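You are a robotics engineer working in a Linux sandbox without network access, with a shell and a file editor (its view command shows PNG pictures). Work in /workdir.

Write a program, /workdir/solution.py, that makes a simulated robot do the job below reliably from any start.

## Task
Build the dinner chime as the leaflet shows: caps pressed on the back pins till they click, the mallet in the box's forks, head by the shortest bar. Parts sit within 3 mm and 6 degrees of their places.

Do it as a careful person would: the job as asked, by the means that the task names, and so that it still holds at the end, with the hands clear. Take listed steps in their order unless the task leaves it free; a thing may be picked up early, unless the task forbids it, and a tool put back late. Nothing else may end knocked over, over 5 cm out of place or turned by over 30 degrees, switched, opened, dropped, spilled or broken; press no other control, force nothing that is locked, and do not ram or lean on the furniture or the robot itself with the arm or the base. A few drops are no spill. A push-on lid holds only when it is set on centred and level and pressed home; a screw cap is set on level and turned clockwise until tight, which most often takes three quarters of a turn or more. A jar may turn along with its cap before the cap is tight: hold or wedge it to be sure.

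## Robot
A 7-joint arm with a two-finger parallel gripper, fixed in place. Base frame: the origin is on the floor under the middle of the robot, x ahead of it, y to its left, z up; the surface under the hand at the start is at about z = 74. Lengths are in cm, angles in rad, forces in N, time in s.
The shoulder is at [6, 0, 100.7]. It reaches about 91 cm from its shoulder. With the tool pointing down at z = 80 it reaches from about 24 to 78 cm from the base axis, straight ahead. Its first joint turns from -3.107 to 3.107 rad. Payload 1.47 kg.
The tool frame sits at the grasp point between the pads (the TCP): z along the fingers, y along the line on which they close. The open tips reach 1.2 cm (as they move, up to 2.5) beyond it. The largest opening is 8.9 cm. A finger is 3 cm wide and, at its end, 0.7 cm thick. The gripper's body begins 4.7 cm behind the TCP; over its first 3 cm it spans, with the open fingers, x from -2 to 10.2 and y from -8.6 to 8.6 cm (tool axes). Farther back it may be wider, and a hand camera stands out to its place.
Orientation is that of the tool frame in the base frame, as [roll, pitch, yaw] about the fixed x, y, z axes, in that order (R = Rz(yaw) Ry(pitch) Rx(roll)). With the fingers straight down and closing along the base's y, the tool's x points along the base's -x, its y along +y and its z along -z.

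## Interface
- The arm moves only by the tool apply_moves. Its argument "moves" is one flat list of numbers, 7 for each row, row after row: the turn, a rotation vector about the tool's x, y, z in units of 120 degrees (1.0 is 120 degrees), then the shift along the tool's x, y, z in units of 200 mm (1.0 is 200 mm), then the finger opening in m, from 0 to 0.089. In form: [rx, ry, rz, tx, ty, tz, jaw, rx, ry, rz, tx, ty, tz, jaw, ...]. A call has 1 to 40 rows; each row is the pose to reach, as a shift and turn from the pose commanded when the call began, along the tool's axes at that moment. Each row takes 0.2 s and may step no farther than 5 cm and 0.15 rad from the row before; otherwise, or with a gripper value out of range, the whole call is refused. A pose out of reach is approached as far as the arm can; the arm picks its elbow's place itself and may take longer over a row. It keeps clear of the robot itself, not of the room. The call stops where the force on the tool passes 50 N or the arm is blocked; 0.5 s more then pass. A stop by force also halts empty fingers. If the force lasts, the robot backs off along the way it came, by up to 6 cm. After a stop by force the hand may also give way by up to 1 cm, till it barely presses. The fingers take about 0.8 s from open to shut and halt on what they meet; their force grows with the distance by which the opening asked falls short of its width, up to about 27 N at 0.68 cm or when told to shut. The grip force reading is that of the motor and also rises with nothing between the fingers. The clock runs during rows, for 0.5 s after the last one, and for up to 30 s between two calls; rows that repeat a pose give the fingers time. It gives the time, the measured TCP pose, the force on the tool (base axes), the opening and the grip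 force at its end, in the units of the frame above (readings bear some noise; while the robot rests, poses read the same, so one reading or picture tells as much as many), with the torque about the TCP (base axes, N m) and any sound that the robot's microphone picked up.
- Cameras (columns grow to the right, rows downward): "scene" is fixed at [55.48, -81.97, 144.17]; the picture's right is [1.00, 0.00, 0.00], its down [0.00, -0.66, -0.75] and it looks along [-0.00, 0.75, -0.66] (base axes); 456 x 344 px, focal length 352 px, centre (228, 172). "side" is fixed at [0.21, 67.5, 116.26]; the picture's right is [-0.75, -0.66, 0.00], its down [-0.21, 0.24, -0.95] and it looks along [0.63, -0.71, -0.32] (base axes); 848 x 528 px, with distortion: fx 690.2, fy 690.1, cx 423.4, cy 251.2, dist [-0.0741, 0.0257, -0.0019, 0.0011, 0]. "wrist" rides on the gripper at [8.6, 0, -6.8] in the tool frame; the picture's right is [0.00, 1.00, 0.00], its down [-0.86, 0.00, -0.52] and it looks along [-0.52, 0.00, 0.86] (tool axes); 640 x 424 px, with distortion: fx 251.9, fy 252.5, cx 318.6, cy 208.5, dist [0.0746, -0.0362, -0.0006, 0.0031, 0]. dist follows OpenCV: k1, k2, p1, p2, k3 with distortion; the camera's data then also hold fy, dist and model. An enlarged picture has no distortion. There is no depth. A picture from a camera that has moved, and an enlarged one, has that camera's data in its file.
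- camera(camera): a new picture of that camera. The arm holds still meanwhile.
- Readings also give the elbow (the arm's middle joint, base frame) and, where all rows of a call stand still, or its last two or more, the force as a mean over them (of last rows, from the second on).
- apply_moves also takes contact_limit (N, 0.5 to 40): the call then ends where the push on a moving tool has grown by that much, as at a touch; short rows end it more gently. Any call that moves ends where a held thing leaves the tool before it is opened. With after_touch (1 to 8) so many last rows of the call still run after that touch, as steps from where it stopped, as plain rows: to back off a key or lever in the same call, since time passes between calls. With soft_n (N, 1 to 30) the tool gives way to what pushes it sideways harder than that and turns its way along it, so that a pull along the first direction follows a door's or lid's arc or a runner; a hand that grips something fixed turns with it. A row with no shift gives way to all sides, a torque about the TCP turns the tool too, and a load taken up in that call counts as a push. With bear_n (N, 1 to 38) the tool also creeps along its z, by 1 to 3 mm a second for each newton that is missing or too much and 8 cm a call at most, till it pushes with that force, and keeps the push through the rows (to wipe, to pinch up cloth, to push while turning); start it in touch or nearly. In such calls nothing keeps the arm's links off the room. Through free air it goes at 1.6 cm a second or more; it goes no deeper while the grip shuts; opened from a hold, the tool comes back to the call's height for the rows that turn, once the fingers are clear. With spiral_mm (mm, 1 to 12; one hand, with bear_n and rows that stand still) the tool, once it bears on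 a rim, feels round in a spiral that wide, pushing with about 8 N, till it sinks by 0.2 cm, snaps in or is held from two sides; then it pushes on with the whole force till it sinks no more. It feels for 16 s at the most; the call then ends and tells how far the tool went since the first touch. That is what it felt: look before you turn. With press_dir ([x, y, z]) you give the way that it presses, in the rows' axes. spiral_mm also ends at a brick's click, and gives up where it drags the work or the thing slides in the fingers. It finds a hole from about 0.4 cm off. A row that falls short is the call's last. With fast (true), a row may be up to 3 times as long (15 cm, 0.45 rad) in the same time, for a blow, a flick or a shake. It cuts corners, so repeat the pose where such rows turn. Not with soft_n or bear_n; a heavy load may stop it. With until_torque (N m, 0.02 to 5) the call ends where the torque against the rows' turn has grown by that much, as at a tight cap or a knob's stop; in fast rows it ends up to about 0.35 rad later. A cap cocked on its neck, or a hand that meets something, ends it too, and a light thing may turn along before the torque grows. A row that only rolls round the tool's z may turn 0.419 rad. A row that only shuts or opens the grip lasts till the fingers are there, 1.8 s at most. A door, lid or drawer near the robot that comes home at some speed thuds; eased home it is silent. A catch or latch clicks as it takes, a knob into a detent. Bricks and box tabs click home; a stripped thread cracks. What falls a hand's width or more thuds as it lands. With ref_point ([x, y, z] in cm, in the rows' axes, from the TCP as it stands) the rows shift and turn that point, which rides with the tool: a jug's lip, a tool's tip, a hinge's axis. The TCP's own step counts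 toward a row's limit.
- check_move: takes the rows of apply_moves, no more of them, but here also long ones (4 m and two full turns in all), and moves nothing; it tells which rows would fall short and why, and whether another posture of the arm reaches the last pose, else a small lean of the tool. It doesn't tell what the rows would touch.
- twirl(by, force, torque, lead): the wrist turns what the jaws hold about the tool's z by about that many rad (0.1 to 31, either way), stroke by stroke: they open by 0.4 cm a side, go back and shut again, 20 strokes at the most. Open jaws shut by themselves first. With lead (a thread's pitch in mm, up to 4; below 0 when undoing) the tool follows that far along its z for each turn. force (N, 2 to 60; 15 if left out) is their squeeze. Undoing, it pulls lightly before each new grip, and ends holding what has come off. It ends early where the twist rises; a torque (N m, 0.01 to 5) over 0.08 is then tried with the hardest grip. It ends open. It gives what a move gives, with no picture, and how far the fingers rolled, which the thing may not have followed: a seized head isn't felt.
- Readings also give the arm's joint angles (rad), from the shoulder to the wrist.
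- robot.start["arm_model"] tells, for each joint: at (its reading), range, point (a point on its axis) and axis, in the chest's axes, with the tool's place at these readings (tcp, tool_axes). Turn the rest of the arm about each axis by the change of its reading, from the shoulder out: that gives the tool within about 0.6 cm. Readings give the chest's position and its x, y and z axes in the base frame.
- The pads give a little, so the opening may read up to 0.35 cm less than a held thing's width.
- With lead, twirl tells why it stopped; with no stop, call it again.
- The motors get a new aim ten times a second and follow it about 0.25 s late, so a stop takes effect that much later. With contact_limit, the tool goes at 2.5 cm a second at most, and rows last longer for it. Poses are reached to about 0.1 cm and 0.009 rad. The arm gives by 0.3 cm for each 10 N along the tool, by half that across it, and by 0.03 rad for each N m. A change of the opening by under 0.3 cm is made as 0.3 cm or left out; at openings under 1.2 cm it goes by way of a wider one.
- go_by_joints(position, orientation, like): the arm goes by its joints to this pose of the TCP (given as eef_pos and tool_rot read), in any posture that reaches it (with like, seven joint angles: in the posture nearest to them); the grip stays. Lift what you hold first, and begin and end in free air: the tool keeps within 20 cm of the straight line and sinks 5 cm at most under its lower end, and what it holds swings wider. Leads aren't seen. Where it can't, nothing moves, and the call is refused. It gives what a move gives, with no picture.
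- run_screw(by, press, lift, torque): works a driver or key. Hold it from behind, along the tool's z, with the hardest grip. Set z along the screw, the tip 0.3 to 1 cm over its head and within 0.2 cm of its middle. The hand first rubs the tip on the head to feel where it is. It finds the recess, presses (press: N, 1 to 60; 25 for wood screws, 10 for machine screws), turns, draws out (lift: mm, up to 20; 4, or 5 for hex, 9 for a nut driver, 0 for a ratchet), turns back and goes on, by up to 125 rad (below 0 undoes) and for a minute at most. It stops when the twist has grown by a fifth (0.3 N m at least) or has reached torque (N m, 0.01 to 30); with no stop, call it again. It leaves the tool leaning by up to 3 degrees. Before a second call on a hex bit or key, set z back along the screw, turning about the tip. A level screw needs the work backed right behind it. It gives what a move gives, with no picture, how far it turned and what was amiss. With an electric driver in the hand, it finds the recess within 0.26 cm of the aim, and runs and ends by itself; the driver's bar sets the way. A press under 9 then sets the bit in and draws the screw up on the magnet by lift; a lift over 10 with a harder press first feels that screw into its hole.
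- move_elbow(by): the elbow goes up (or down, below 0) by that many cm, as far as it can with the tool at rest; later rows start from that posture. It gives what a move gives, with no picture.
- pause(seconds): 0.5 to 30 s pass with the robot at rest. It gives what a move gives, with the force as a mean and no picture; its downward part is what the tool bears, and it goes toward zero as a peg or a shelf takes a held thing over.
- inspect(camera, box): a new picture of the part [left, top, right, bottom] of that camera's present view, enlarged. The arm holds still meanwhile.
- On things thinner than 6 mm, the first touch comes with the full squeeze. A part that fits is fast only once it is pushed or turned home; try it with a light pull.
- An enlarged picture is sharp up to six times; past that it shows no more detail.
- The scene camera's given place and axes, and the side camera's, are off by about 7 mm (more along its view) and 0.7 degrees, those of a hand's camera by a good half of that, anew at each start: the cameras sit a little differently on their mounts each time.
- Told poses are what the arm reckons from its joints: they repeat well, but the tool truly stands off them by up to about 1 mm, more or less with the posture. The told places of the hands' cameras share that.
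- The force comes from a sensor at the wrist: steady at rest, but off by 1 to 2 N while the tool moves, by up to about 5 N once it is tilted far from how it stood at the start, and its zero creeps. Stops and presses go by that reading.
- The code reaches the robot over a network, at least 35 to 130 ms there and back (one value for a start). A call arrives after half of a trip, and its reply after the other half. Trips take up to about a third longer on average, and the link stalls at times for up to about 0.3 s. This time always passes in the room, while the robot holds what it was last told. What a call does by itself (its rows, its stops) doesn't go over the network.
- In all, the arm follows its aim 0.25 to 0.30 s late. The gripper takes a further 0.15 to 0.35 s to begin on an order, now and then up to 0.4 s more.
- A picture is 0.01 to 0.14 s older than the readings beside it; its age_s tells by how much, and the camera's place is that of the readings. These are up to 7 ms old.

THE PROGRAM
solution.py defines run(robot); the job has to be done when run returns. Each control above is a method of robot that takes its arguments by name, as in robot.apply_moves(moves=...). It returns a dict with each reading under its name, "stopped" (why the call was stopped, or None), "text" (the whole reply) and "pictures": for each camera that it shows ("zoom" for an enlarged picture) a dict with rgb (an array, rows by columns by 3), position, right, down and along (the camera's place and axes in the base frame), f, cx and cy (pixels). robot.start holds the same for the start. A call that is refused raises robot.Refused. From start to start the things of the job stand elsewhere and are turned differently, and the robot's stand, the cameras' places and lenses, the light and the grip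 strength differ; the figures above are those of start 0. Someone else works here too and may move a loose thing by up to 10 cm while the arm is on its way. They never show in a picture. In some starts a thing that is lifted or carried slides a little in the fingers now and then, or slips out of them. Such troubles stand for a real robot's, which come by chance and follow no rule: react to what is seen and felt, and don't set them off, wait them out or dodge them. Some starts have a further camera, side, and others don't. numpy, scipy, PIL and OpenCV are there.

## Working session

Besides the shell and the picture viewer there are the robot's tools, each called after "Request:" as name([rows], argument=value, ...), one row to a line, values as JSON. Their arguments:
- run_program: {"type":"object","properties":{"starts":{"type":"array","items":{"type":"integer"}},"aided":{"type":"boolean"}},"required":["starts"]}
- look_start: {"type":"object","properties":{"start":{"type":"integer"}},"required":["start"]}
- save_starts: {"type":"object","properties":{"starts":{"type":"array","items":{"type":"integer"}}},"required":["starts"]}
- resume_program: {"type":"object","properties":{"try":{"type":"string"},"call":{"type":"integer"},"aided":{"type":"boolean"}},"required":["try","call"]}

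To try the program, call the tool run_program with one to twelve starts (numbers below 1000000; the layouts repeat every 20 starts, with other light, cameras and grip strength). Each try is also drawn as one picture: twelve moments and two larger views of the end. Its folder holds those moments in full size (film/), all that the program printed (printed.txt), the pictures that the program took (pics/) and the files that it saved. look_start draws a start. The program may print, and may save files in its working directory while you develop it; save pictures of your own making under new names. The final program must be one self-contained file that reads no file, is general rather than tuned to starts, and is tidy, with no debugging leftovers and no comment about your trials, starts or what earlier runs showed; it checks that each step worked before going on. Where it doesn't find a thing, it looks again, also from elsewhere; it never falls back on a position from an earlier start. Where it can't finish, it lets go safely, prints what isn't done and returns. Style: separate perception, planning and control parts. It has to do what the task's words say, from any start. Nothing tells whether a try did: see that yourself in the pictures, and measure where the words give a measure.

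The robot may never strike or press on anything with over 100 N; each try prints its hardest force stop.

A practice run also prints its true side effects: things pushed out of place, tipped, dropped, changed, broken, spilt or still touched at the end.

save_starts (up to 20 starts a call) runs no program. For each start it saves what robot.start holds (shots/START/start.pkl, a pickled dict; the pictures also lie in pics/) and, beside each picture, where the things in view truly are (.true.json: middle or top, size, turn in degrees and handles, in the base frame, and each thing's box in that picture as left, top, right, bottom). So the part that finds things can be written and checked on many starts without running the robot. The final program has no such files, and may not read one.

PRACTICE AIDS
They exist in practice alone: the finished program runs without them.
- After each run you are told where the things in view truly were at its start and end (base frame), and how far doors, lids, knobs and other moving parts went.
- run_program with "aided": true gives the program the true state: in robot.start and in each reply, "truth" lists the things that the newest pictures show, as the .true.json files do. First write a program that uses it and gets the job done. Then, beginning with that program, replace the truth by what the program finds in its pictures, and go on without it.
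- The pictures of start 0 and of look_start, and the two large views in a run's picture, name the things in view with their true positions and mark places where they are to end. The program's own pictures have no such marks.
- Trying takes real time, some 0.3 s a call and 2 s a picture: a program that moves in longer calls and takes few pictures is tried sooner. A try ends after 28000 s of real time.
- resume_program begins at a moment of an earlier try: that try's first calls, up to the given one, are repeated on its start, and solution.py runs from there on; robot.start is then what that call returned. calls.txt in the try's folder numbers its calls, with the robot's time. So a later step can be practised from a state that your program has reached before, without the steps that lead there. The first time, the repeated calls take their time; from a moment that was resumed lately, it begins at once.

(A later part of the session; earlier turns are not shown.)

Request:
run_program(starts=[41,44,45,46,47,49,50,51,52,53,54,55], aided=true)

```text
start 41: the program ran to its end; ended at 340 s after 211 calls; force stops 0; side effects: none; picture: runs/009_start41/film.png
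truly, at the start (base frame, cm): sound box middle [65.8, -4.9, 77.5], turned -85.0 degrees; cushion strip middle [40.4, -21.3, 74.5], turned -29.0 degrees; cushion strip middle [68.4, -25.7, 74.5], turned -16.0 degrees; longest chime bar middle [70.1, 24.3, 75.7], turned -84.0 degrees; long chime bar middle [68.8, 35.5, 75.7], turned -84.0 degrees; short chime bar middle [70.7, 18.8, 75.7], turned -84.0 degrees; shortest chime bar middle [69.5, 29.9, 75.7], turned -84.0 degrees; mallet middle [69.2, -45.4, 76.5], turned -27.0 degrees; pin cap middle [40.0, -29.7, 74.8], turned -94.0 degrees; pin cap middle [53.9, -29.6, 74.8], turned 92.0 degrees; pin cap middle [56.4, -34.7, 74.8], turned -73.0 degrees; pin cap middle [76.3, -36.0, 74.8], turned -83.0 degrees
truly, at the end (base frame, cm): sound box middle [65.8, -4.9, 77.5], turned -85.0 degrees; cushion strip middle [71.7, -4.3, 78.9], turned -91.0 degrees; cushion strip middle [62.9, -5.1, 78.9], turned -79.0 degrees; longest chime bar middle [66.5, 3.6, 79.7], turned -85.0 degrees; long chime bar middle [67.0, -2.0, 79.7], turned -85.0 degrees; short chime bar middle [67.6, -7.5, 79.7], turned -85.0 degrees; shortest chime bar middle [68.1, -13.1, 79.7], turned -85.0 degrees; mallet middle [69.2, -45.4, 76.5], turned -27.0 degrees; pin cap middle [71.7, -7.2, 81.0], turned -65.0 degrees; pin cap middle [73.6, -1.4, 80.8], turned 96.0 degrees; pin cap middle [71.8, 4.1, 81.0], turned -37.0 degrees; pin cap middle [71.0, -19.4, 74.8], turned -51.0 degrees
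[205] cap of the shortest bar: it slipped out of the fingers
[211] Not done: no part within reach for the cap of the shortest bar
t 340 calls 211 done 9

start 44: the program ran to its end; ended at 389 s after 234 calls; force stops 0; side effects: none; picture: runs/009_start44/film.png
truly, at the start (base frame, cm): sound box middle [52.9, -46.8, 77.5], turned -138.0 degrees; cushion strip middle [34.5, -64.4, 74.5], turned 130.0 degrees; cushion strip middle [24.8, -31.6, 74.5], turned -118.0 degrees; longest chime bar middle [63.0, -17.0, 75.7], turned -142.0 degrees; long chime bar middle [71.8, -10.1, 75.7], turned -142.0 degrees; short chime bar middle [58.6, -20.5, 75.7], turned -142.0 degrees; shortest chime bar middle [67.4, -13.6, 75.7], turned -142.0 degrees; mallet middle [26.0, -79.5, 76.5], turned -84.0 degrees; pin cap middle [13.3, -62.6, 74.8], turned 78.0 degrees; pin cap middle [29.0, -50.5, 74.8], turned 0.0 degrees; pin cap middle [21.1, -55.5, 74.8], turned -26.0 degrees; pin cap middle [40.9, -77.7, 74.8], turned -156.0 degrees; mallet holder middle [26.0, -79.2, 75.6], turned -84.0 degrees
truly, at the end (base frame, cm): sound box middle [52.9, -46.8, 77.5], turned -138.0 degrees; cushion strip middle [50.9, -44.6, 78.9], turned -132.0 degrees; cushion strip middle [56.8, -51.2, 78.9], turned 37.0 degrees; longest chime bar middle [60.1, -42.2, 79.7], turned -138.0 degrees; long chime bar middle [56.0, -46.0, 79.7], turned -138.0 degrees; short chime bar middle [51.8, -49.7, 79.7], turned -138.0 degrees; shortest chime bar middle [47.7, -53.5, 79.7], turned -138.0 degrees; mallet middle [26.0, -79.5, 76.5], turned -84.0 degrees; pin cap middle [19.7, -71.0, 74.8], turned -29.0 degrees; pin cap middle [63.6, -46.2, 81.0], turned 30.0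 degrees; pin cap middle [59.1, -49.5, 81.0], turned 9.0 degrees; pin cap middle [54.5, -52.9, 81.1], turned -146.0 degrees; mallet holder middle [26.0, -79.2, 75.6], turned -84.0 degrees
[180] cap of the short bar: it slipped out of the fingers
[190] cap of the short bar: it slipped out of the fingers
[234] cap of the short bar: the part was not where it was seen
[234] Not done: the cap of the short bar could not be seated
t 389 calls 234 done 8

start 45: the program ran to its end; ended at 412 s after 260 calls; force stops 0; side effects: chime cap is still touched; picture: runs/009_start45/film.png
truly, at the start (base frame, cm): sound box middle [66.9, -9.3, 77.5], turned 3.0 degrees; cushion strip middle [40.1, -21.2, 74.5], turned 111.0 degrees; cushion strip middle [74.6, -26.9, 74.5], turned 0.0 degrees; longest chime bar middle [52.2, 18.1, 75.7], turned -104.0 degrees; long chime bar middle [55.0, 29.0, 75.7], turned -104.0 degrees; short chime bar middle [50.9, 12.7, 75.7], turned -104.0 degrees; shortest chime bar middle [53.6, 23.5, 75.7], turned -104.0 degrees; mallet middle [53.8, -43.6, 76.5], turned 7.0 degrees; pin cap middle [59.1, -31.2, 74.8], turned -69.0 degrees; pin cap middle [54.0, -36.1, 74.8], turned -66.0 degrees; pin cap middle [59.5, -38.3, 74.8], turned -87.0 degrees; pin cap middle [73.9, -39.8, 74.8], turned -107.0 degrees; bar rest middle [52.9, 20.8, 74.7], turned -104.0 degrees
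truly, at the end (base frame, cm): sound box middle [67.0, -9.3, 77.5], turned 3.0 degrees; cushion strip middle [66.7, -3.5, 78.9], turned 177.0 degrees; cushion strip middle [67.0, -12.2, 78.9], turned 8.0 degrees; longest chime bar middle [58.5, -8.2, 79.7], turned -178.0 degrees; long chime bar middle [64.1, -7.9, 79.7], turned -178.0 degrees; short chime bar middle [69.8, -7.7, 79.7], turned -177.0 degrees; shortest chime bar middle [75.3, -7.5, 79.7], turned 3.0 degrees; mallet middle [53.8, -43.6, 76.5], turned 7.0 degrees; pin cap middle [58.3, -3.0, 81.0], turned -40.0 degrees; pin cap middle [63.9, -3.3, 81.0], turned -37.0 degrees; pin cap middle [69.5, -3.6, 81.0], turned -61.0 degrees; pin cap middle [75.0, -4.3, 81.9], turned 94.0 degrees; leaflet middle [93.2, -2.3, 87.3], turned -89.0 degrees; bar rest middle [52.9, 20.8, 74.7], turned -104.0 degrees
[212] cap of the shortest bar: it slipped out of the fingers
[260] cap of the shortest bar: it did not go on
[260] Not done: the cap of the shortest bar could not be seated
t 412 calls 260 done 9

start 46: the program ran to its end; ended at 414 s after 260 calls; force stops 0; side effects: none; picture: runs/009_start46/film.png
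truly, at the start (base frame, cm): sound box middle [61.7, -8.9, 77.5], turned -88.0 degrees; cushion strip middle [61.6, -25.2, 74.5], turned 0.0 degrees; cushion strip middle [51.3, -30.5, 74.5], turned -7.0 degrees; longest chime bar middle [54.6, 18.7, 75.7], turned -123.0 degrees; long chime bar middle [60.7, 28.0, 75.7], turned -123.0 degrees; short chime bar middle [51.5, 14.0, 75.7], turned -123.0 degrees; shortest chime bar middle [57.7, 23.3, 75.7], turned -123.0 degrees; mallet middle [67.7, -47.5, 76.5], turned -16.0 degrees; pin cap middle [56.1, -41.0, 74.8], turned -108.0 degrees; pin cap middle [57.6, -37.1, 74.8], turned -30.0 degrees; pin cap middle [71.5, -30.7, 74.8], turned -94.0 degrees; pin cap middle [81.0, -26.5, 74.8], turned -87.0 degrees; bar rest middle [56.1, 21.0, 74.7], turned -123.0 degrees
truly, at the end (base frame, cm): sound box middle [61.7, -8.9, 77.5], turned -88.0 degrees; cushion strip middle [58.8, -9.0, 78.9], turned 97.0 degrees; cushion strip middle [67.6, -8.7, 78.9], turned 86.0 degrees; longest chime bar middle [63.0, -0.5, 79.7], turned -89.0 degrees; long chime bar middle [63.2, -6.0, 79.7], turned -88.0 degrees; short chime bar middle [63.3, -11.6, 79.7], turned -89.0 degrees; shortest chime bar middle [63.5, -17.2, 79.7], turned -89.0 degrees; mallet middle [50.8, -9.3, 80.3], turned -88.0 degrees; pin cap middle [68.2, -0.3, 81.0], turned -71.0 degrees; pin cap middle [67.0, -17.1, 81.0], turned -16.0 degrees; pin cap middle [67.8, -5.9, 81.0], turned -69.0 degrees; pin cap middle [67.4, -11.5, 81.0], turned -72.0 degrees; bar rest middle [56.1, 21.0, 74.7], turned -123.0 degrees; leaflet middle [89.7, -1.0, 87.3], turned -90.0 degrees
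t 414 calls 260 done 11

start 47: the program ran to its end; ended at 259 s after 145 calls; force stops 0; side effects: chime bar short is still touched; picture: runs/009_start47/film.png
truly, at the start (base frame, cm): sound box middle [66.5, 6.6, 77.5], turned -176.0 degrees; cushion strip middle [43.9, 5.1, 74.5], turned 78.0 degrees; cushion strip middle [61.9, -10.3, 74.5], turned 1.0 degrees; longest chime bar middle [57.9, 36.5, 75.7], turned -109.0 degrees; long chime bar middle [61.5, 47.1, 75.7], turned -109.0 degrees; short chime bar middle [56.0, 31.2, 75.7], turned -109.0 degrees; shortest chime bar middle [59.7, 41.8, 75.7], turned -109.0 degrees; mallet middle [52.9, -27.7, 76.5], turned 21.0 degrees; pin cap middle [55.3, -14.6, 74.8], turned -124.0 degrees; pin cap middle [70.2, -17.3, 74.8], turned -85.0 degrees; pin cap middle [75.8, -13.6, 74.8], turned -72.0 degrees; pin cap middle [65.8, -23.1, 74.8], turned 24.0 degrees; bar rest middle [58.8, 39.2, 74.7], turned -109.0 degrees
truly, at the end (base frame, cm): sound box middle [61.8, 10.0, 77.5], turned -175.0 degrees; cushion strip middle [62.3, 4.1, 78.9], turned -1.0 degrees; cushion strip middle [61.5, 12.8, 78.9], turned 11.0 degrees; longest chime bar middle [70.3, 9.3, 79.7], turned -175.0 degrees; long chime bar middle [64.7, 8.7, 79.7], turned 5.0 degrees; short chime bar middle [55.9, 9.0, 96.8], turned -80.0 degrees; shortest chime bar middle [59.7, 41.8, 75.7], turned -109.0 degrees; mallet middle [52.9, -27.7, 76.5], turned 21.0 degrees; pin cap middle [55.3, -14.6, 74.8], turned -124.0 degrees; pin cap middle [70.2, -17.3, 74.8], turned -85.0 degrees; pin cap middle [75.8, -13.6, 74.8], turned -72.0 degrees; pin cap middle [65.8, -23.1, 74.8], turned 24.0 degrees; bar rest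 middle [58.8, 39.2, 74.7], turned -109.0 degrees; leaflet middle [95.0, 20.2, 87.3], turned -95.0 degrees; mallet holder middle [52.7, -27.8, 75.6], turned 21.0 degrees
[145] short bar: it did not go on
[145] Not done: the short bar could not be seated
t 259 calls 145 done 4

start 49: the program ran to its end; ended at 110 s after 70 calls; force stops 0; side effects: chime strip is still touched; picture: runs/009_start49/film.png
truly, at the start (base frame, cm): sound box middle [64.0, 2.8, 77.5], turned -88.0 degrees; cushion strip middle [42.9, -0.2, 74.5], turned -107.0 degrees; cushion strip middle [58.5, -17.2, 74.5], turned 178.0 degrees; longest chime bar middle [55.6, 30.0, 75.7], turned -85.0 degrees; long chime bar middle [54.5, 41.2, 75.7], turned -85.0 degrees; short chime bar middle [56.1, 24.5, 75.7], turned -85.0 degrees; shortest chime bar middle [55.1, 35.6, 75.7], turned -85.0 degrees; mallet middle [55.9, -36.1, 76.5], turned -29.0 degrees; pin cap middle [44.1, -23.4, 74.8], turned -128.0 degrees; pin cap middle [70.0, -24.0, 74.8], turned 113.0 degrees; pin cap middle [64.1, -24.1, 74.8], turned -104.0 degrees; pin cap middle [80.9, -33.3, 74.8], turned 29.0 degrees; bar rest middle [55.3, 32.8, 74.7], turned -85.0 degrees
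truly, at the end (base frame, cm): sound box middle [64.0, 2.8, 77.5], turned -88.0 degrees; cushion strip middle [69.8, 3.0, 78.9], turned -93.0 degrees; cushion strip middle [61.1, 2.7, 81.3], turned -82.0 degrees; longest chime bar middle [55.6, 30.0, 75.7], turned -85.0 degrees; long chime bar middle [54.5, 41.2, 75.7], turned -85.0 degrees; short chime bar middle [56.1, 24.5, 75.7], turned -85.0 degrees; shortest chime bar middle [55.1, 35.6, 75.7], turned -85.0 degrees; mallet middle [55.9, -36.1, 76.5], turned -29.0 degrees; pin cap middle [44.1, -23.4, 74.8], turned -128.0 degrees; pin cap middle [70.0, -24.0, 74.8], turned 113.0 degrees; pin cap middle [64.1, -24.1, 74.8], turned -104.0 degrees; pin cap middle [80.9, -33.3, 74.8], turned 29.0 degrees; leaflet middle [90.6, 10.7, 87.3], turned -95.0 degrees; bar rest middle [55.3, 32.8, 74.7], turned -85.0 degrees; mallet holder middle [55.7, -35.9, 75.6], turned -29.0 degrees
[70] front cushion strip: it did not go on
[70] Not done: the front cushion strip could not be seated
t 110 calls 70 done 1

start 50: the program ran to its end; ended at 402 s after 274 calls; force stops 0; side effects: chime cap is still touched; picture: runs/009_start50/film.png
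truly, at the start (base frame, cm): sound box middle [65.0, -4.6, 77.5], turned -89.0 degrees; cushion strip middle [65.9, -23.6, 74.5], turned 7.0 degrees; cushion strip middle [43.3, -17.1, 74.5], turned -94.0 degrees; longest chime bar middle [72.7, 23.5, 75.7], turned -60.0 degrees; long chime bar middle [67.2, 33.3, 75.7], turned -60.0 degrees; short chime bar middle [75.4, 18.6, 75.7], turned -60.0 degrees; shortest chime bar middle [69.9, 28.4, 75.7], turned -60.0 degrees; mallet middle [68.5, -45.7, 76.5], turned 4.0 degrees; pin cap middle [52.6, -43.4, 74.8], turned -155.0 degrees; pin cap middle [51.7, -39.8, 74.8], turned -84.0 degrees; pin cap middle [55.7, -36.4, 74.8], turned -95.0 degrees; pin cap middle [69.6, -37.2, 74.8], turned 26.0 degrees
truly, at the end (base frame, cm): sound box middle [65.0, -4.5, 77.5], turned -88.0 degrees; cushion strip middle [62.1, -4.6, 78.9], turned 97.0 degrees; cushion strip middle [70.9, -4.4, 78.9], turned -94.0 degrees; longest chime bar middle [66.3, 3.8, 79.7], turned -88.0 degrees; long chime bar middle [66.4, -1.7, 79.7], turned -89.0 degrees; short chime bar middle [66.6, -7.3, 79.7], turned -88.0 degrees; shortest chime bar middle [66.7, -12.8, 79.7], turned -89.0 degrees; mallet middle [68.5, -45.7, 76.5], turned 4.0 degrees; pin cap middle [71.5, 4.0, 81.0], turned -106.0 degrees; pin cap middle [70.7, -7.2, 81.0], turned -52.0 degrees; pin cap middle [71.1, -1.6, 81.0], turned -54.0 degrees; pin cap middle [70.4, -12.5, 81.8], turned 151.0 degrees; leaflet middle [92.7, -15.1, 87.3], turned -93.0 degrees; mallet holder middle [68.2, -45.8, 75.6], turned 4.0 degrees; bar rest middle [71.3, 26.0, 74.7], turned -60.0 degrees
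[222] cap of the shortest bar: it slipped out of the fingers
[274] cap of the shortest bar: it did not go on
[274] Not done: the cap of the shortest bar could not be seated
t 402 calls 274 done 9

start 51: the program ran to its end; ended at 378 s after 247 calls; force stops 0; side effects: none; picture: runs/009_start51/film.png
truly, at the start (base frame, cm): sound box middle [59.9, -6.3, 77.5], turned -169.0 degrees; cushion strip middle [60.9, -25.3, 74.5], turned -5.0 degrees; cushion strip middle [70.0, -31.7, 74.5], turned -2.0 degrees; longest chime bar middle [52.9, 22.1, 75.7], turned -78.0 degrees; long chime bar middle [50.6, 33.1, 75.7], turned -78.0 degrees; short chime bar middle [54.1, 16.6, 75.7], turned -78.0 degrees; shortest chime bar middle [51.7, 27.6, 75.7], turned -78.0 degrees; mallet middle [50.6, -45.2, 76.5], turned 3.0 degrees; pin cap middle [43.7, -29.0, 74.8], turned 43.0 degrees; pin cap middle [55.4, -32.8, 74.8], turned -57.0 degrees; pin cap middle [58.2, -38.0, 74.8], turned -91.0 degrees; pin cap middle [76.0, -38.3, 74.8], turned -104.0 degrees; mallet holder middle [50.4, -45.2, 75.6], turned 3.0 degrees
truly, at the end (base frame, cm): sound box middle [59.9, -6.3, 77.5], turned -169.0 degrees; cushion strip middle [61.0, -12.1, 78.9], turned 5.0 degrees; cushion strip middle [59.4, -3.4, 78.9], turned 16.0 degrees; longest chime bar middle [68.5, -6.2, 79.7], turned -169.0 degrees; long chime bar middle [63.0, -7.2, 79.7], turned -169.0 degrees; short chime bar middle [57.5, -8.2, 79.7], turned -169.0 degrees; shortest chime bar middle [51.9, -9.2, 79.7], turned -169.0 degrees; mallet middle [58.1, 4.4, 80.3], turned -169.0 degrees; pin cap middle [58.2, -12.3, 81.0], turned 66.0 degrees; pin cap middle [63.8, -11.8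, 81.0], turned -30.0 degrees; pin cap middle [69.4, -11.4, 81.0], turned -65.0 degrees; pin cap middle [52.6, -12.8, 81.0], turned -91.0 degrees; bar rest middle [52.3, 24.8, 74.7], turned -78.0 degrees; leaflet middle [89.4, -5.1, 87.3], turned -92.0 degrees
t 378 calls 247 done 11

start 52: the program ran to its end; ended at 386 s after 252 calls; force stops 0; side effects: none; picture: runs/009_start52/film.png
truly, at the start (base frame, cm): sound box middle [61.8, -11.2, 77.5], turned -106.0 degrees; cushion strip middle [61.1, -30.7, 74.5], turned 177.0 degrees; cushion strip middle [72.2, -53.7, 74.5], turned 179.0 degrees; longest chime bar middle [60.4, 20.3, 75.7], turned -121.0 degrees; long chime bar middle [66.1, 30.0, 75.7], turned -121.0 degrees; short chime bar middle [57.5, 15.5, 75.7], turned -121.0 degrees; shortest chime bar middle [63.2, 25.1, 75.7], turned -121.0 degrees; mallet middle [61.5, -45.5, 76.5], turned 4.0 degrees; pin cap middle [38.0, -32.4, 74.8], turned -111.0 degrees; pin cap middle [52.1, -37.1, 74.8], turned -173.0 degrees; pin cap middle [64.8, -38.4, 74.8], turned -65.0 degrees; pin cap middle [81.6, -28.5, 74.8], turned -58.0 degrees
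truly, at the end (base frame, cm): sound box middle [61.8, -11.2, 77.5], turned -106.0 degrees; cushion strip middle [67.6, -12.7, 78.9], turned -111.0 degrees; cushion strip middle [59.0, -10.4, 78.9], turned -100.0 degrees; longest chime bar middle [65.5, -3.4, 79.7], turned -105.0 degrees; long chime bar middle [64.0, -8.8, 79.7], turned -105.0 degrees; short chime bar middle [62.5, -14.2, 79.7], turned -105.0 degrees; shortest chime bar middle [61.1, -19.6, 79.7], turned -106.0 degrees; mallet middle [51.3, -8.1, 80.3], turned -106.0 degrees; pin cap middle [68.5, -10.1, 81.0], turned -71.0 degrees; pin cap middle [70.6, -4.9, 81.0], turned -140.0 degrees; pin cap middle [66.5, -15.4, 81.0], turned -46.0 degrees; pin cap middle [64.5, -20.6, 81.0], turned -50.0 degrees; bar rest middle [61.8, 22.7, 74.7], turned -121.0 degrees; leaflet middle [94.4, 0.3, 87.3], turned -92.0 degrees; mallet holder middle [61.2, -45.5, 75.6], turned 4.0 degrees
t 386 calls 252 done 11

start 53: the program ran to its end; ended at 371 s after 245 calls; force stops 0; side effects: none; picture: runs/009_start53/film.png
truly, at the start (base frame, cm): sound box middle [68.0, -5.6, 77.5], turned -84.0 degrees; cushion strip middle [57.7, -26.6, 74.5], turned -6.0 degrees; cushion strip middle [59.0, -31.8, 74.5], turned 178.0 degrees; longest chime bar middle [61.2, 22.2, 75.7], turned -83.0 degrees; long chime bar middle [59.8, 33.3, 75.7], turned -83.0 degrees; short chime bar middle [61.8, 16.6, 75.7], turned -83.0 degrees; shortest chime bar middle [60.5, 27.7, 75.7], turned -83.0 degrees; mallet middle [59.8, -42.5, 76.5], turned -2.0 degrees; pin cap middle [42.5, -36.3, 74.8], turned -80.0 degrees; pin cap middle [53.5, -37.3, 74.8], turned -51.0 degrees; pin cap middle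 [77.8, -32.8, 74.8], turned -114.0 degrees; pin cap middle [85.6, -32.0, 74.8], turned 58.0 degrees; bar rest middle [60.8, 24.9, 74.7], turned -83.0 degrees
truly, at the end (base frame, cm): sound box middle [59.3, -6.7, 77.5], turned -85.0 degrees; cushion strip middle [65.1, -6.2, 78.9], turned 89.0 degrees; cushion strip middle [56.4, -7.0, 78.9], turned -79.0 degrees; longest chime bar middle [60.1, 1.8, 79.7], turned -85.0 degrees; long chime bar middle [60.4, -3.8, 79.7], turned -85.0 degrees; short chime bar middle [61.0, -9.3, 79.7], turned -85.0 degrees; shortest chime bar middle [61.6, -14.8, 79.7], turned -85.0 degrees; mallet middle [48.5, -7.6, 80.3], turned -85.0 degrees; pin cap middle [65.2, -3.3, 81.0], turned -41.0 degrees; pin cap middle [65.2, 2.3, 81.0], turned -11.0 degrees; pin cap middle [65.1, -8.9, 81.0], turned -100.0 degrees; pin cap middle [65.1, -14.6, 81.0], turned 71.0 degrees; bar rest middle [60.8, 24.9, 74.7], turned -83.0 degrees; leaflet middle [93.1, -0.6, 87.3], turned -91.0 degrees; mallet holder middle [59.5, -42.5, 75.6], turned -2.0 degrees
t 370 calls 245 done 11

start 54: the program ran to its end; ended at 401 s after 259 calls; force stops 0; side effects: none; picture: runs/009_start54/film.png
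truly, at the start (base frame, cm): sound box middle [54.2, -46.0, 77.5], turned -136.0 degrees; cushion strip middle [37.2, -29.9, 74.5], turned -123.0 degrees; cushion strip middle [28.1, -53.1, 74.5], turned -17.0 degrees; longest chime bar middle [68.9, -22.0, 75.7], turned -124.0 degrees; long chime bar middle [75.1, -12.6, 75.7], turned -124.0 degrees; short chime bar middle [65.8, -26.6, 75.7], turned -124.0 degrees; shortest chime bar middle [72.0, -17.3, 75.7], turned -124.0 degrees; mallet middle [17.2, -70.3, 76.5], turned -30.0 degrees; pin cap middle [24.2, -61.5, 74.8], turned -124.0 degrees; pin cap middle [37.7, -62.8, 74.8], turned -163.0 degrees; pin cap middle [26.8, -65.0, 74.8], turned -105.0 degrees; pin cap middle [40.9, -71.7, 74.8], turned -103.0 degrees; bar rest middle [70.4, -19.6, 74.7], turned -124.0 degrees
truly, at the end (base frame, cm): sound box middle [54.2, -46.0, 77.5], turned -136.0 degrees; cushion strip middle [58.3, -50.3, 78.9], turned 39.0 degrees; cushion strip middle [52.1, -44.0, 78.9], turned 50.0 degrees; longest chime bar middle [61.2, -41.2, 79.7], turned -135.0 degrees; long chime bar middle [57.2, -45.1, 79.7], turned -135.0 degrees; short chime bar middle [53.3, -49.1, 79.7], turned -136.0 degrees; shortest chime bar middle [49.3, -53.0, 79.7], turned -135.0 degrees; mallet middle [46.6, -38.2, 80.3], turned -136.0 degrees; pin cap middle [60.5, -48.5, 81.0], turned -88.0 degrees; pin cap middle [56.1, -52.0, 81.0], turned -149.0 degrees; pin cap middle [64.9, -44.9, 81.0], turned -68.0 degrees; pin cap middle [51.8, -55.5, 81.0], turned -92.0 degrees; leaflet middle [72.7, -67.7, 87.3], turned -141.0 degrees; bar rest middle [70.4, -19.6, 74.7], turned -124.0 degrees
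t 401 calls 259 done 11

start 55: the program ran to its end; ended at 363 s after 238 calls; force stops 0; side effects: none; picture: runs/009_start55/film.png
truly, at the start (base frame, cm): sound box middle [60.7, -11.3, 77.5], turned -90.0 degrees; cushion strip middle [57.8, -29.2, 74.5], turned 1.0 degrees; cushion strip middle [41.7, -47.4, 74.5], turned -93.0 degrees; longest chime bar middle [60.9, 14.0, 75.7], turned -69.0 degrees; long chime bar middle [56.8, 24.4, 75.7], turned -69.0 degrees; short chime bar middle [62.9, 8.8, 75.7], turned -69.0 degrees; shortest chime bar middle [58.8, 19.2, 75.7], turned -69.0 degrees; mallet middle [66.1, -53.8, 76.5], turned 17.0 degrees; pin cap middle [53.9, -35.5, 74.8], turned 136.0 degrees; pin cap middle [58.3, -43.3, 74.8], turned -116.0 degrees; pin cap middle [68.3, -35.9, 74.8], turned 128.0 degrees; pin cap middle [60.4, -37.3, 74.8], turned -84.0 degrees
truly, at the end (base frame, cm): sound box middle [51.7, -11.9, 77.5], turned -91.0 degrees; cushion strip middle [57.6, -12.0, 78.9], turned 83.0 degrees; cushion strip middle [48.7, -11.8, 78.9], turned -85.0 degrees; longest chime bar middle [53.3, -3.5, 79.7], turned -91.0 degrees; long chime bar middle [53.2, -9.2, 79.7], turned -91.0 degrees; short chime bar middle [53.2, -14.7, 79.7], turned -91.0 degrees; shortest chime bar middle [53.0, -20.3, 79.7], turned -91.0 degrees; mallet middle [40.8, -11.9, 80.3], turned -91.0 degrees; pin cap middle [56.6, -20.4, 81.0], turned 158.0 degrees; pin cap middle [57.9, -9.3, 81.0], turned -82.0 degrees; pin cap middle [58.6, -3.7, 81.0], turned 148.0 degrees; pin cap middle [57.2, -14.9, 81.0], turned -64.0 degrees; bar rest middle [59.8, 16.6, 74.7], turned -69.0 degrees
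t 363 calls 238 done 11
```

```bash
cd /workdir; cat > tools/lg.sh <<'E'
#!/bin/bash
# lg.sh run from to
awk -v a=$2 -v b=$3 '{n=substr($1,2)+0; if(n>=a&&n<=b) print}' /workdir/runs/$1/log.txt | grep -v "] plan" | sed -e 's/ sd \[.*//' -e "s/{'contact_limit': \([0-9.]*\)}/L\1/" -e 's/  */ /g' | cut -c1-${4:-170}
E
chmod +x tools/lg.sh; tools/lg.sh 009_start41 142 205
```

```text
[142 238s] apply 8 L4.0 [71.7, 4.09, 83.54] F [0.6, 0.2, 0.5] o 1.56 g 27.6 stopped in row 8: TOUCH
[143 239s] apply 3 L8.0 [71.7, 4.1, 83.52] F [0.4, 0.4, 5.8] o 1.56 g 28.0 
[144 241s] apply 5 L12.0 [71.74, 4.1, 83.39] F [3.1, 0.6, -0.3] o 1.56 g 27.7 heard: snap / stopped in row 5: TOUCH
[145 242s] apply 1 [71.53, 4.02, 83.32] F [-0.7, 0.0, -0.3] o 2.56 g 0.0 
[146 244s] apply 6 [71.53, 3.92, 87.02] F [-0.4, 0.1, -0.3] o 2.56 g 0.0 
[147 244s] fit_box box (65.64 -5.00 78.41|0.0 -0.0 -84.7) <-0.01 0.02 0.01|0.0 -0.0 -0.1> sup 0.95 seen 0.36 err 0.59
[147 244s] ===== cap of the long bar table_z 74.00
[148 247s] apply 12 [53.86, -29.82, 87.08] F [-0.5, -0.3, 0.2] o 4.88 g 0.0 
[149 247s] update 149 c2(53.8 -29.7 q0.80) c2(39.8 -29.8 q0.80) n 4
[150 252s] apply 17 L6.0 [53.93, -29.65, 79.91] F [-0.6, 0.1, -0.1] o 2.89 g 0.1 
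[151 252s] update 151 c2(53.8 -29.6 q0.80) n 4
[152 253s] apply 2 [53.84, -29.61, 79.37] F [-0.4, 0.1, -0.1] o 2.89 g 0.0 
[153 255s] apply 8 L4.0 [53.84, -29.64, 77.21] F [-1.1, -0.3, -0.2] o 2.89 g 0.1 
[154 256s] apply 1 [53.84, -29.63, 77.2] F [-1.2, -0.2, -0.2] o 1.6 g 27.8 
[155 258s] apply 4 [53.85, -29.58, 79.61] F [-0.9, 0.4, -0.5] o 1.6 g 27.3 
[155 258s] -- seat
[156 259s] apply 4 [53.86, -29.61, 87.08] F [-0.5, -0.2, -0.6] o 1.6 g 27.6 
[157 262s] apply 14 [71.53, -1.59, 86.94] F [-0.8, -0.1, -0.3] o 1.6 g 28.0 
[159 262s] in_hand cap (-1.12 0.04 2.65|-180.0 -2.3 -0.0) <-0.36 -0.04 -0.46|0.0 -12.7 0.0> sup 0.80 seen 1.00 err 0.55
[159 262s] TRUE pin cap in tool [-0.49 -0.01 2.18] est-true [-0.48 -0.09 -0.62] tilt 1 est 12.5
[159 262s] fit_box box (65.64 -4.94 78.41|0.0 -0.0 -84.8) <-0.05 0.00 0.01|0.0 -0.0 -0.0> sup 0.80 seen 0.37 err 0.60
[160 265s] apply 6 [72.55, -1.44, 85.24] F [-0.2, -0.2, 0.0] o 1.6 g 28.2 
[162 265s] in_hand cap (-1.11 0.04 2.65|-180.0 -2.3 0.0) <0.01 0.01 -0.00|0.0 0.0 -0.0> sup 0.74 seen 1.00 err 0.56
[162 265s] TRUE pin cap in tool [-0.54 -0.01 2.22] est-true [-0.55 -0.1 -0.45] tilt 11 est 0.2
[162 265s] fit_box box (65.72 -4.95 78.42|0.1 -0.0 -84.7) <0.02 0.08 0.02|0.1 -0.0 0.0> sup 0.88 seen 0.39 err 0.63
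[163 266s] apply 3 [72.73, -1.4, 84.93] F [-0.4, 0.0, -0.8] o 1.6 g 28.3 
[164 269s] apply 8 L4.0 [72.64, -1.48, 84.04] F [0.0, -0.5, 0.8] o 1.6 g 27.7 stopped in row 8: TOUCH
[165 270s] apply 3 L8.0 [72.67, -1.48, 84.01] F [-0.1, -0.3, 5.6] o 1.6 g 27.6 
[166 272s] apply 5 L12.0 [73.04, -1.43, 83.73] F [3.9, 0.0, 10.8] o 1.6 g 27.8 
[167 273s] apply 6 L16.0 [73.3, -1.4, 83.1] F [7.4, 0.5, 14.5] o 1.6 g 28.3 
[168 275s] apply 7 L20.0 [73.54, -1.39, 82.59] F [5.0, 0.7, 24.5] o 1.56 g 27.7 
[169 278s] apply 9 L25.0 [73.69, -1.39, 82.64] F [-2.2, 0.0, 3.8] o 1.56 g 27.8 stopped in row 9: TOUCH
[170 280s] apply 1 [73.67, -1.39, 82.65] F [-0.5, -0.2, 0.1] o 2.64 g 0.1 
[171 282s] apply 7 [73.66, -1.39, 86.83] F [-0.7, -0.3, -0.3] o 2.64 g 0.1 
[172 282s] fit_box box (65.73 -4.94 78.41|0.0 -0.0 -84.7) <-0.01 0.01 0.01|0.0 -0.0 -0.0> sup 0.82 seen 0.44 err 0.54
[172 282s] ===== cap of the short bar table_z 74.00
[173 283s] apply 1 [73.64, -1.41, 87.03] F [-0.1, 0.0, -0.4] o 2.64 g 0.0 
[174 286s] apply 13 [39.87, -29.76, 86.93] F [-0.5, 0.0, -0.1] o 4.92 g 0.1 
[175 286s] update 175 c2(39.9 -29.7 q0.80) n 3
[176 290s] apply 16 L6.0 [39.91, -29.75, 80.03] F [-0.7, 0.0, 0.3] o 2.93 g 0.1 
[177 290s] update 177 c2(39.9 -29.7 q0.80) n 3
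[178 291s] apply 2 [39.95, -29.7, 79.35] F [-0.7, -0.2, -0.6] o 2.93 g 0.0 
[179 293s] apply 8 L4.0 [39.96, -29.68, 77.22] F [-0.7, -0.1, -0.1] o 2.93 g 0.1 
[180 295s] apply 1 [39.95, -29.67, 77.22] F [-0.5, -0.1, -0.2] o 1.56 g 28.6 
[181 296s] apply 4 [39.92, -29.7, 79.69] F [-0.3, -0.7, 0.0] o 1.56 g 28.0 
[181 296s] -- seat
[182 297s] apply 4 [39.9, -29.7, 87.08] F [-0.8, -0.4, -0.2] o 1.56 g 28.5 
[183 302s] apply 17 [71.71, -7.27, 87.13] F [-0.8, -0.3, 0.0] o 1.56 g 28.1 
[185 302s] in_hand cap (-0.65 0.05 2.29|-180.0 -15.0 -0.0) <0.01 -0.05 -0.00|0.0 0.0 0.0> sup 0.75 seen 1.00 err 0.56
[185 302s] TRUE pin cap in tool [-0.53 -0.03 2.39] est-true [-0.15 -0.05 0.06] tilt 1 est 0.3
[185 302s] fit_box box (65.64 -4.93 78.41|0.0 0.0 -84.8) <-0.02 -0.09 0.01|0.0 0.0 -0.1> sup 0.86 seen 0.41 err 0.59
[186 304s] apply 6 [71.56, -7.1, 84.82] F [-0.3, -0.1, -0.3] o 1.56 g 28.0 
[188 304s] in_hand cap (-0.65 0.05 2.30|180.0 -15.0 -0.0) <-0.00 0.00 -0.00|0.0 0.0 0.0> sup 0.72 seen 1.00 err 0.52
[188 304s] TRUE pin cap in tool [-0.58 -0.01 2.38] est-true [-0.1 -0.04 0.06] tilt 1 est 0.2
[188 304s] fit_box box (65.74 -4.89 78.42|0.1 0.0 -84.9) <-0.04 0.10 0.02|0.1 0.0 -0.0> sup 0.87 seen 0.43 err 0.76
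[189 305s] apply 3 [71.66, -7.16, 84.65] F [-1.0, -0.1, -0.2] o 1.56 g 28.1 
[190 308s] apply 8 L4.0 [71.66, -7.12, 83.5] F [-0.5, -0.2, 0.2] o 1.56 g 27.7 stopped in row 8: TOUCH
[191 309s] apply 3 L8.0 [71.7, -7.14, 83.48] F [-3.9, 0.1, 6.5] o 1.56 g 27.7 
[192 310s] apply 5 L12.0 [71.64, -7.14, 83.37] F [-3.3, -1.1, 1.3] o 1.56 g 28.3 heard: snap / stopped in row 5: TOUCH
[193 312s] apply 1 [71.73, -7.12, 83.33] F [-0.3, 0.0, -0.3] o 2.6 g 0.0 
[194 314s] apply 6 [71.68, -7.1, 86.99] F [-0.7, 0.2, -0.1] o 2.6 g 0.0 
[195 314s] fit_box box (65.66 -4.91 78.41|0.0 0.0 -84.9) <0.01 -0.08 0.01|0.0 0.0 -0.0> sup 0.85 seen 0.44 err 0.60
[195 314s] ===== cap of the shortest bar table_z 74.00
[196 316s] apply 9 [76.03, -35.97, 86.89] F [-0.9, 0.3, 0.0] o 4.88 g 0.1 
[197 316s] update 197 c2(76.2 -36.0 q0.80) m20(69.1 -45.5 q0.74) n 2
[198 320s] apply 16 L6.0 [75.93, -35.74, 80.12] F [-1.5, 0.2, 0.0] o 2.89 g 0.0 
[199 320s] update 199 c2(76.2 -36.0 q0.80) m20(69.1 -45.5 q0.67) n 2
[200 322s] apply 2 [75.87, -35.82, 79.5] F [-0.5, 0.4, 0.3] o 2.89 g 0.1 
[201 324s] apply 8 L4.0 [75.91, -35.84, 77.28] F [-1.0, 0.0, 0.1] o 2.89 g 0.1 
[202 325s] apply 1 [75.98, -35.76, 77.27] F [-0.5, 0.1, 0.5] o 1.6 g 28.2 
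[203 327s] apply 4 [75.92, -35.85, 79.76] F [-0.6, 0.0, -0.3] o 1.6 g 28.3 
[203 327s] -- seat
[204 328s] apply 4 [75.89, -35.83, 86.94] F [-0.6, 0.2, -0.1] o 1.6 g 28.0 
[205 330s] apply 11 [73.45, -19.1, 87.03] F [-0.4, 0.3, 0.0] o 0.0 g 22.9 heard: thud / stopped in row 6: the held thing left the tool
[205 330s] PRINT cap of the shortest bar: it slipped out of the fingers
```

```bash
cd /workdir; for r in 44:172:190 45:203:230 50:214:240; do IFS=: read s a b <<<$r; echo == $s; tools/lg.sh 009_start$s $a $b | grep -v 'fit_box'; done
```

```text
== 44
[172 279s] update 172 c2(13.3 -62.4 q0.80) n 3
[173 283s] apply 17 L6.0 [13.38, -62.53, 80.01] F [0.2, -0.3, 0.0] o 2.92 g 0.0 
[174 283s] update 174 c2(13.3 -62.4 q0.80) n 3
[175 284s] apply 2 [13.39, -62.52, 79.33] F [0.2, -0.4, 0.0] o 2.92 g 0.0 
[176 286s] apply 8 L4.0 [13.34, -62.46, 77.2] F [-0.1, -0.3, -0.1] o 2.92 g 0.1 
[177 288s] apply 1 [13.32, -62.47, 77.19] F [0.1, -0.3, -0.2] o 1.55 g 21.2 
[178 289s] apply 4 [13.27, -62.45, 79.73] F [-0.3, -0.2, -0.1] o 1.55 g 20.8 
[178 289s] -- seat
[179 290s] apply 4 [13.19, -62.4, 86.91] F [0.5, -0.1, -0.1] o 1.55 g 20.6 
[180 292s] apply 18 [22.6, -62.64, 87.02] F [0.2, -0.6, -0.1] o 0.0 g 16.4 heard: thud / stopped in row 4: the held thing left the tool
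[180 292s] PRINT cap of the short bar: it slipped out of the fingers
[181 294s] apply 8 [40.55, -76.84, 86.97] F [0.4, -0.1, 0.2] o 4.92 g 0.1 
[182 294s] update 182 c2(40.9 -77.6 q0.80) n 2
[183 298s] apply 17 L6.0 [40.44, -76.87, 80.03] F [0.5, -0.2, 0.1] o 2.92 g 0.2 
[184 298s] update 184 c2(40.9 -77.6 q0.80) n 2
[185 299s] apply 2 [40.47, -76.85, 79.25] F [0.6, -0.3, -0.1] o 2.92 g 0.0 
[186 301s] apply 8 L4.0 [40.45, -76.84, 77.19] F [0.3, -0.2, -0.3] o 2.92 g 0.0 
[187 303s] apply 1 [40.45, -76.84, 77.21] F [0.4, -0.3, 0.2] o 1.6 g 21.1 
[188 304s] apply 4 [40.44, -76.81, 79.65] F [0.2, -0.5, -0.2] o 1.6 g 21.1 
[188 304s] -- seat
[189 306s] apply 4 [40.42, -76.81, 87.03] F [0.7, -0.1, -0.3] o 1.6 g 20.6 
[190 309s] apply 12 [53.74, -51.99, 87.02] F [0.5, -0.3, -0.1] o 0.0 g 16.3 stopped in row 12: the held thing left the tool
[190 309s] PRINT cap of the short bar: it slipped out of the fingers
== 45
[203 334s] apply 18 [73.82, -39.78, 87.07] F [0.3, 0.1, 0.6] o 4.87 g 0.0 
[204 334s] update 204 c2(73.9 -39.9 q0.80) n 2
[205 338s] apply 16 L6.0 [73.64, -39.82, 80.21] F [0.0, 0.3, 0.6] o 2.83 g 0.0 
[206 338s] update 206 c2(73.9 -40.0 q0.80) n 2
[207 339s] apply 2 [73.6, -39.73, 79.46] F [0.2, 0.1, 0.5] o 2.88 g 0.1 
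[208 341s] apply 8 L4.0 [73.58, -39.89, 77.31] F [0.2, 0.1, 0.5] o 2.88 g 0.1 
[209 343s] apply 1 [73.62, -39.78, 77.33] F [0.1, 0.2, 0.2] o 1.55 g 27.7 
[210 344s] apply 4 [73.64, -39.87, 79.93] F [0.3, 0.2, 0.5] o 1.55 g 28.0 
[210 344s] -- seat
[211 346s] apply 3 [73.63, -39.86, 86.97] F [0.2, 0.1, 0.3] o 1.55 g 27.5 
[212 348s] apply 15 [76.63, -20.34, 87.1] F [0.4, 0.9, 0.3] o 0.0 g 22.6 stopped in row 8: the held thing left the tool
[212 348s] PRINT cap of the shortest bar: it slipped out of the fingers
[213 351s] apply 14 [54.83, 17.8, 112.05] F [-0.1, 0.2, 0.3] o 8.84 g 0.0 
[214 351s] update 214 n 1
[215 354s] apply 12 [54.89, -17.73, 112.05] F [0.2, 0.0, 0.5] o 8.84 g 0.0 
[216 354s] update 216 m20(53.9 -43.9 q0.67) c2(73.0 -23.8 q0.70) n 2
[217 358s] apply 12 [31.8, -44.93, 112.09] F [0.0, 0.2, 0.5] o 8.84 g 0.1 
[218 358s] update 218 m20(53.9 -43.7 q0.79) c2(73.1 -23.8 q0.64) n 2
[219 362s] apply 15 [72.94, -23.74, 87.06] F [-0.2, -0.1, -0.2] o 4.83 g 0.0 
[220 362s] update 220 c2(72.8 -23.8 q0.77) n 2
[221 366s] apply 17 L6.0 [72.8, -23.96, 79.91] F [-0.3, 0.1, 0.1] o 2.83 g 0.0 
[222 366s] update 222 c2(72.9 -23.7 q0.79) n 2
[223 367s] apply 2 [72.8, -23.84, 79.29] F [-0.3, 0.3, 0.0] o 2.83 g 0.1 
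[224 369s] apply 8 L4.0 [72.78, -23.77, 77.11] F [-0.2, 0.0, 0.1] o 2.83 g 0.0 
[225 371s] apply 1 [72.78, -23.77, 77.11] F [-0.2, -0.2, 0.0] o 1.55 g 27.6 
[226 372s] apply 4 [72.79, -23.78, 79.56] F [-0.3, -0.2, -0.2] o 1.55 g 27.8 
[226 372s] -- seat
[227 374s] apply 4 [72.86, -23.64, 87.11] F [-0.4, -0.1, 0.0] o 1.55 g 28.0 
[228 378s] apply 12 [75.26, -4.25, 86.96] F [-0.2, 0.0, 0.0] o 1.51 g 27.7 
[230 378s] in_hand cap (-0.46 0.03 2.22|-180.0 -8.0 -0.0) <-0.03 -0.03 -0.00|0.0 0.0 0.0> sup 0.51 seen 1.00 err 0.63
[230 378s] TRUE pin cap in tool [-0.28 0.05 2.27] est-true [-0.12 0.14 0.02] tilt 179 est 0.0
== 50
[214 328s] apply 10 [69.63, -37.14, 86.87] F [0.3, 0.3, -0.4] o 4.84 g 0.0 
[215 328s] update 215 c2(69.4 -37.2 q0.80) m20(68.4 -45.7 q0.78) n 2
[216 332s] apply 16 L6.0 [69.49, -37.18, 79.9] F [-0.1, 0.0, -0.2] o 2.84 g 0.0 
[217 332s] update 217 c2(69.4 -37.1 q0.80) n 2
[218 333s] apply 2 [69.49, -37.19, 79.39] F [0.1, 0.4, -0.5] o 2.84 g 0.0 
[219 335s] apply 8 L4.0 [69.48, -37.15, 77.09] F [-0.1, 0.2, -0.2] o 2.84 g 0.1 
[220 336s] apply 1 [69.48, -37.13, 77.17] F [0.1, 0.1, -0.6] o 1.6 g 28.1 
[221 338s] apply 4 [69.47, -37.15, 79.65] F [0.0, 0.3, -0.5] o 1.6 g 27.8 
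[221 338s] -- seat
[222 339s] apply 4 [69.53, -37.12, 86.91] F [-0.1, 0.3, -0.3] o 0.0 g 22.7 stopped in row 4: the held thing left the tool
[222 339s] PRINT cap of the shortest bar: it slipped out of the fingers
[223 342s] apply 13 [31.96, -45.03, 111.95] F [0.4, -0.1, -0.2] o 8.88 g 0.1 
[224 342s] update 224 m20(68.4 -45.6 q0.78) c2(70.8 -33.9 q0.59) n 2
[225 346s] apply 12 [54.9, -17.79, 112.02] F [-0.3, 0.1, -0.3] o 8.88 g 0.0 
[226 346s] update 226 m20(68.5 -45.8 q0.69) c2(71.0 -33.8 q0.80) n 2
[227 349s] apply 12 [54.86, 17.75, 112.07] F [-0.1, -0.1, -0.5] o 8.88 g 0.0 
[228 349s] update 228 n 2
[229 353s] apply 17 [70.99, -33.87, 86.88] F [0.3, 0.3, -0.4] o 4.89 g 0.0 
[230 353s] update 230 m20(68.4 -45.7 q0.72) c2(70.8 -33.8 q0.74) n 2
[231 357s] apply 16 L6.0 [70.9, -33.88, 79.95] F [0.0, 0.4, -0.1] o 2.88 g 0.0 
[232 357s] update 232 m20(68.3 -45.8 q0.63) c2(70.8 -33.8 q0.68) n 2
[233 358s] apply 2 [70.82, -33.81, 79.32] F [0.2, 0.1, -0.2] o 2.88 g 0.1 
[234 360s] apply 8 L4.0 [70.82, -33.71, 77.15] F [0.4, 0.0, 0.0] o 2.88 g 0.1 
[235 362s] apply 1 [70.81, -33.73, 77.16] F [0.5, 0.0, -0.3] o 1.6 g 28.3 
[236 363s] apply 4 [70.81, -33.73, 79.63] F [0.0, 0.2, -0.8] o 1.55 g 27.9 
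[236 363s] -- seat
[237 365s] apply 4 [70.8, -33.76, 86.93] F [-0.3, -0.5, -0.1] o 1.55 g 28.1 
[238 367s] apply 10 [70.3, -12.7, 87.01] F [0.2, 0.1, -0.4] o 1.55 g 27.4 
[240 367s] in_hand cap (-0.75 -0.05 2.52|180.0 13.3 -0.0) <-0.04 0.05 -0.25|-0.0 -28.3 -0.0> sup 0.65 seen 1.00 err 0.65
[240 367s] TRUE pin cap in tool [-0.41 0.03 2.28] est-true [-0.27 0.08 -0.32] tilt 91 est 28.4
```

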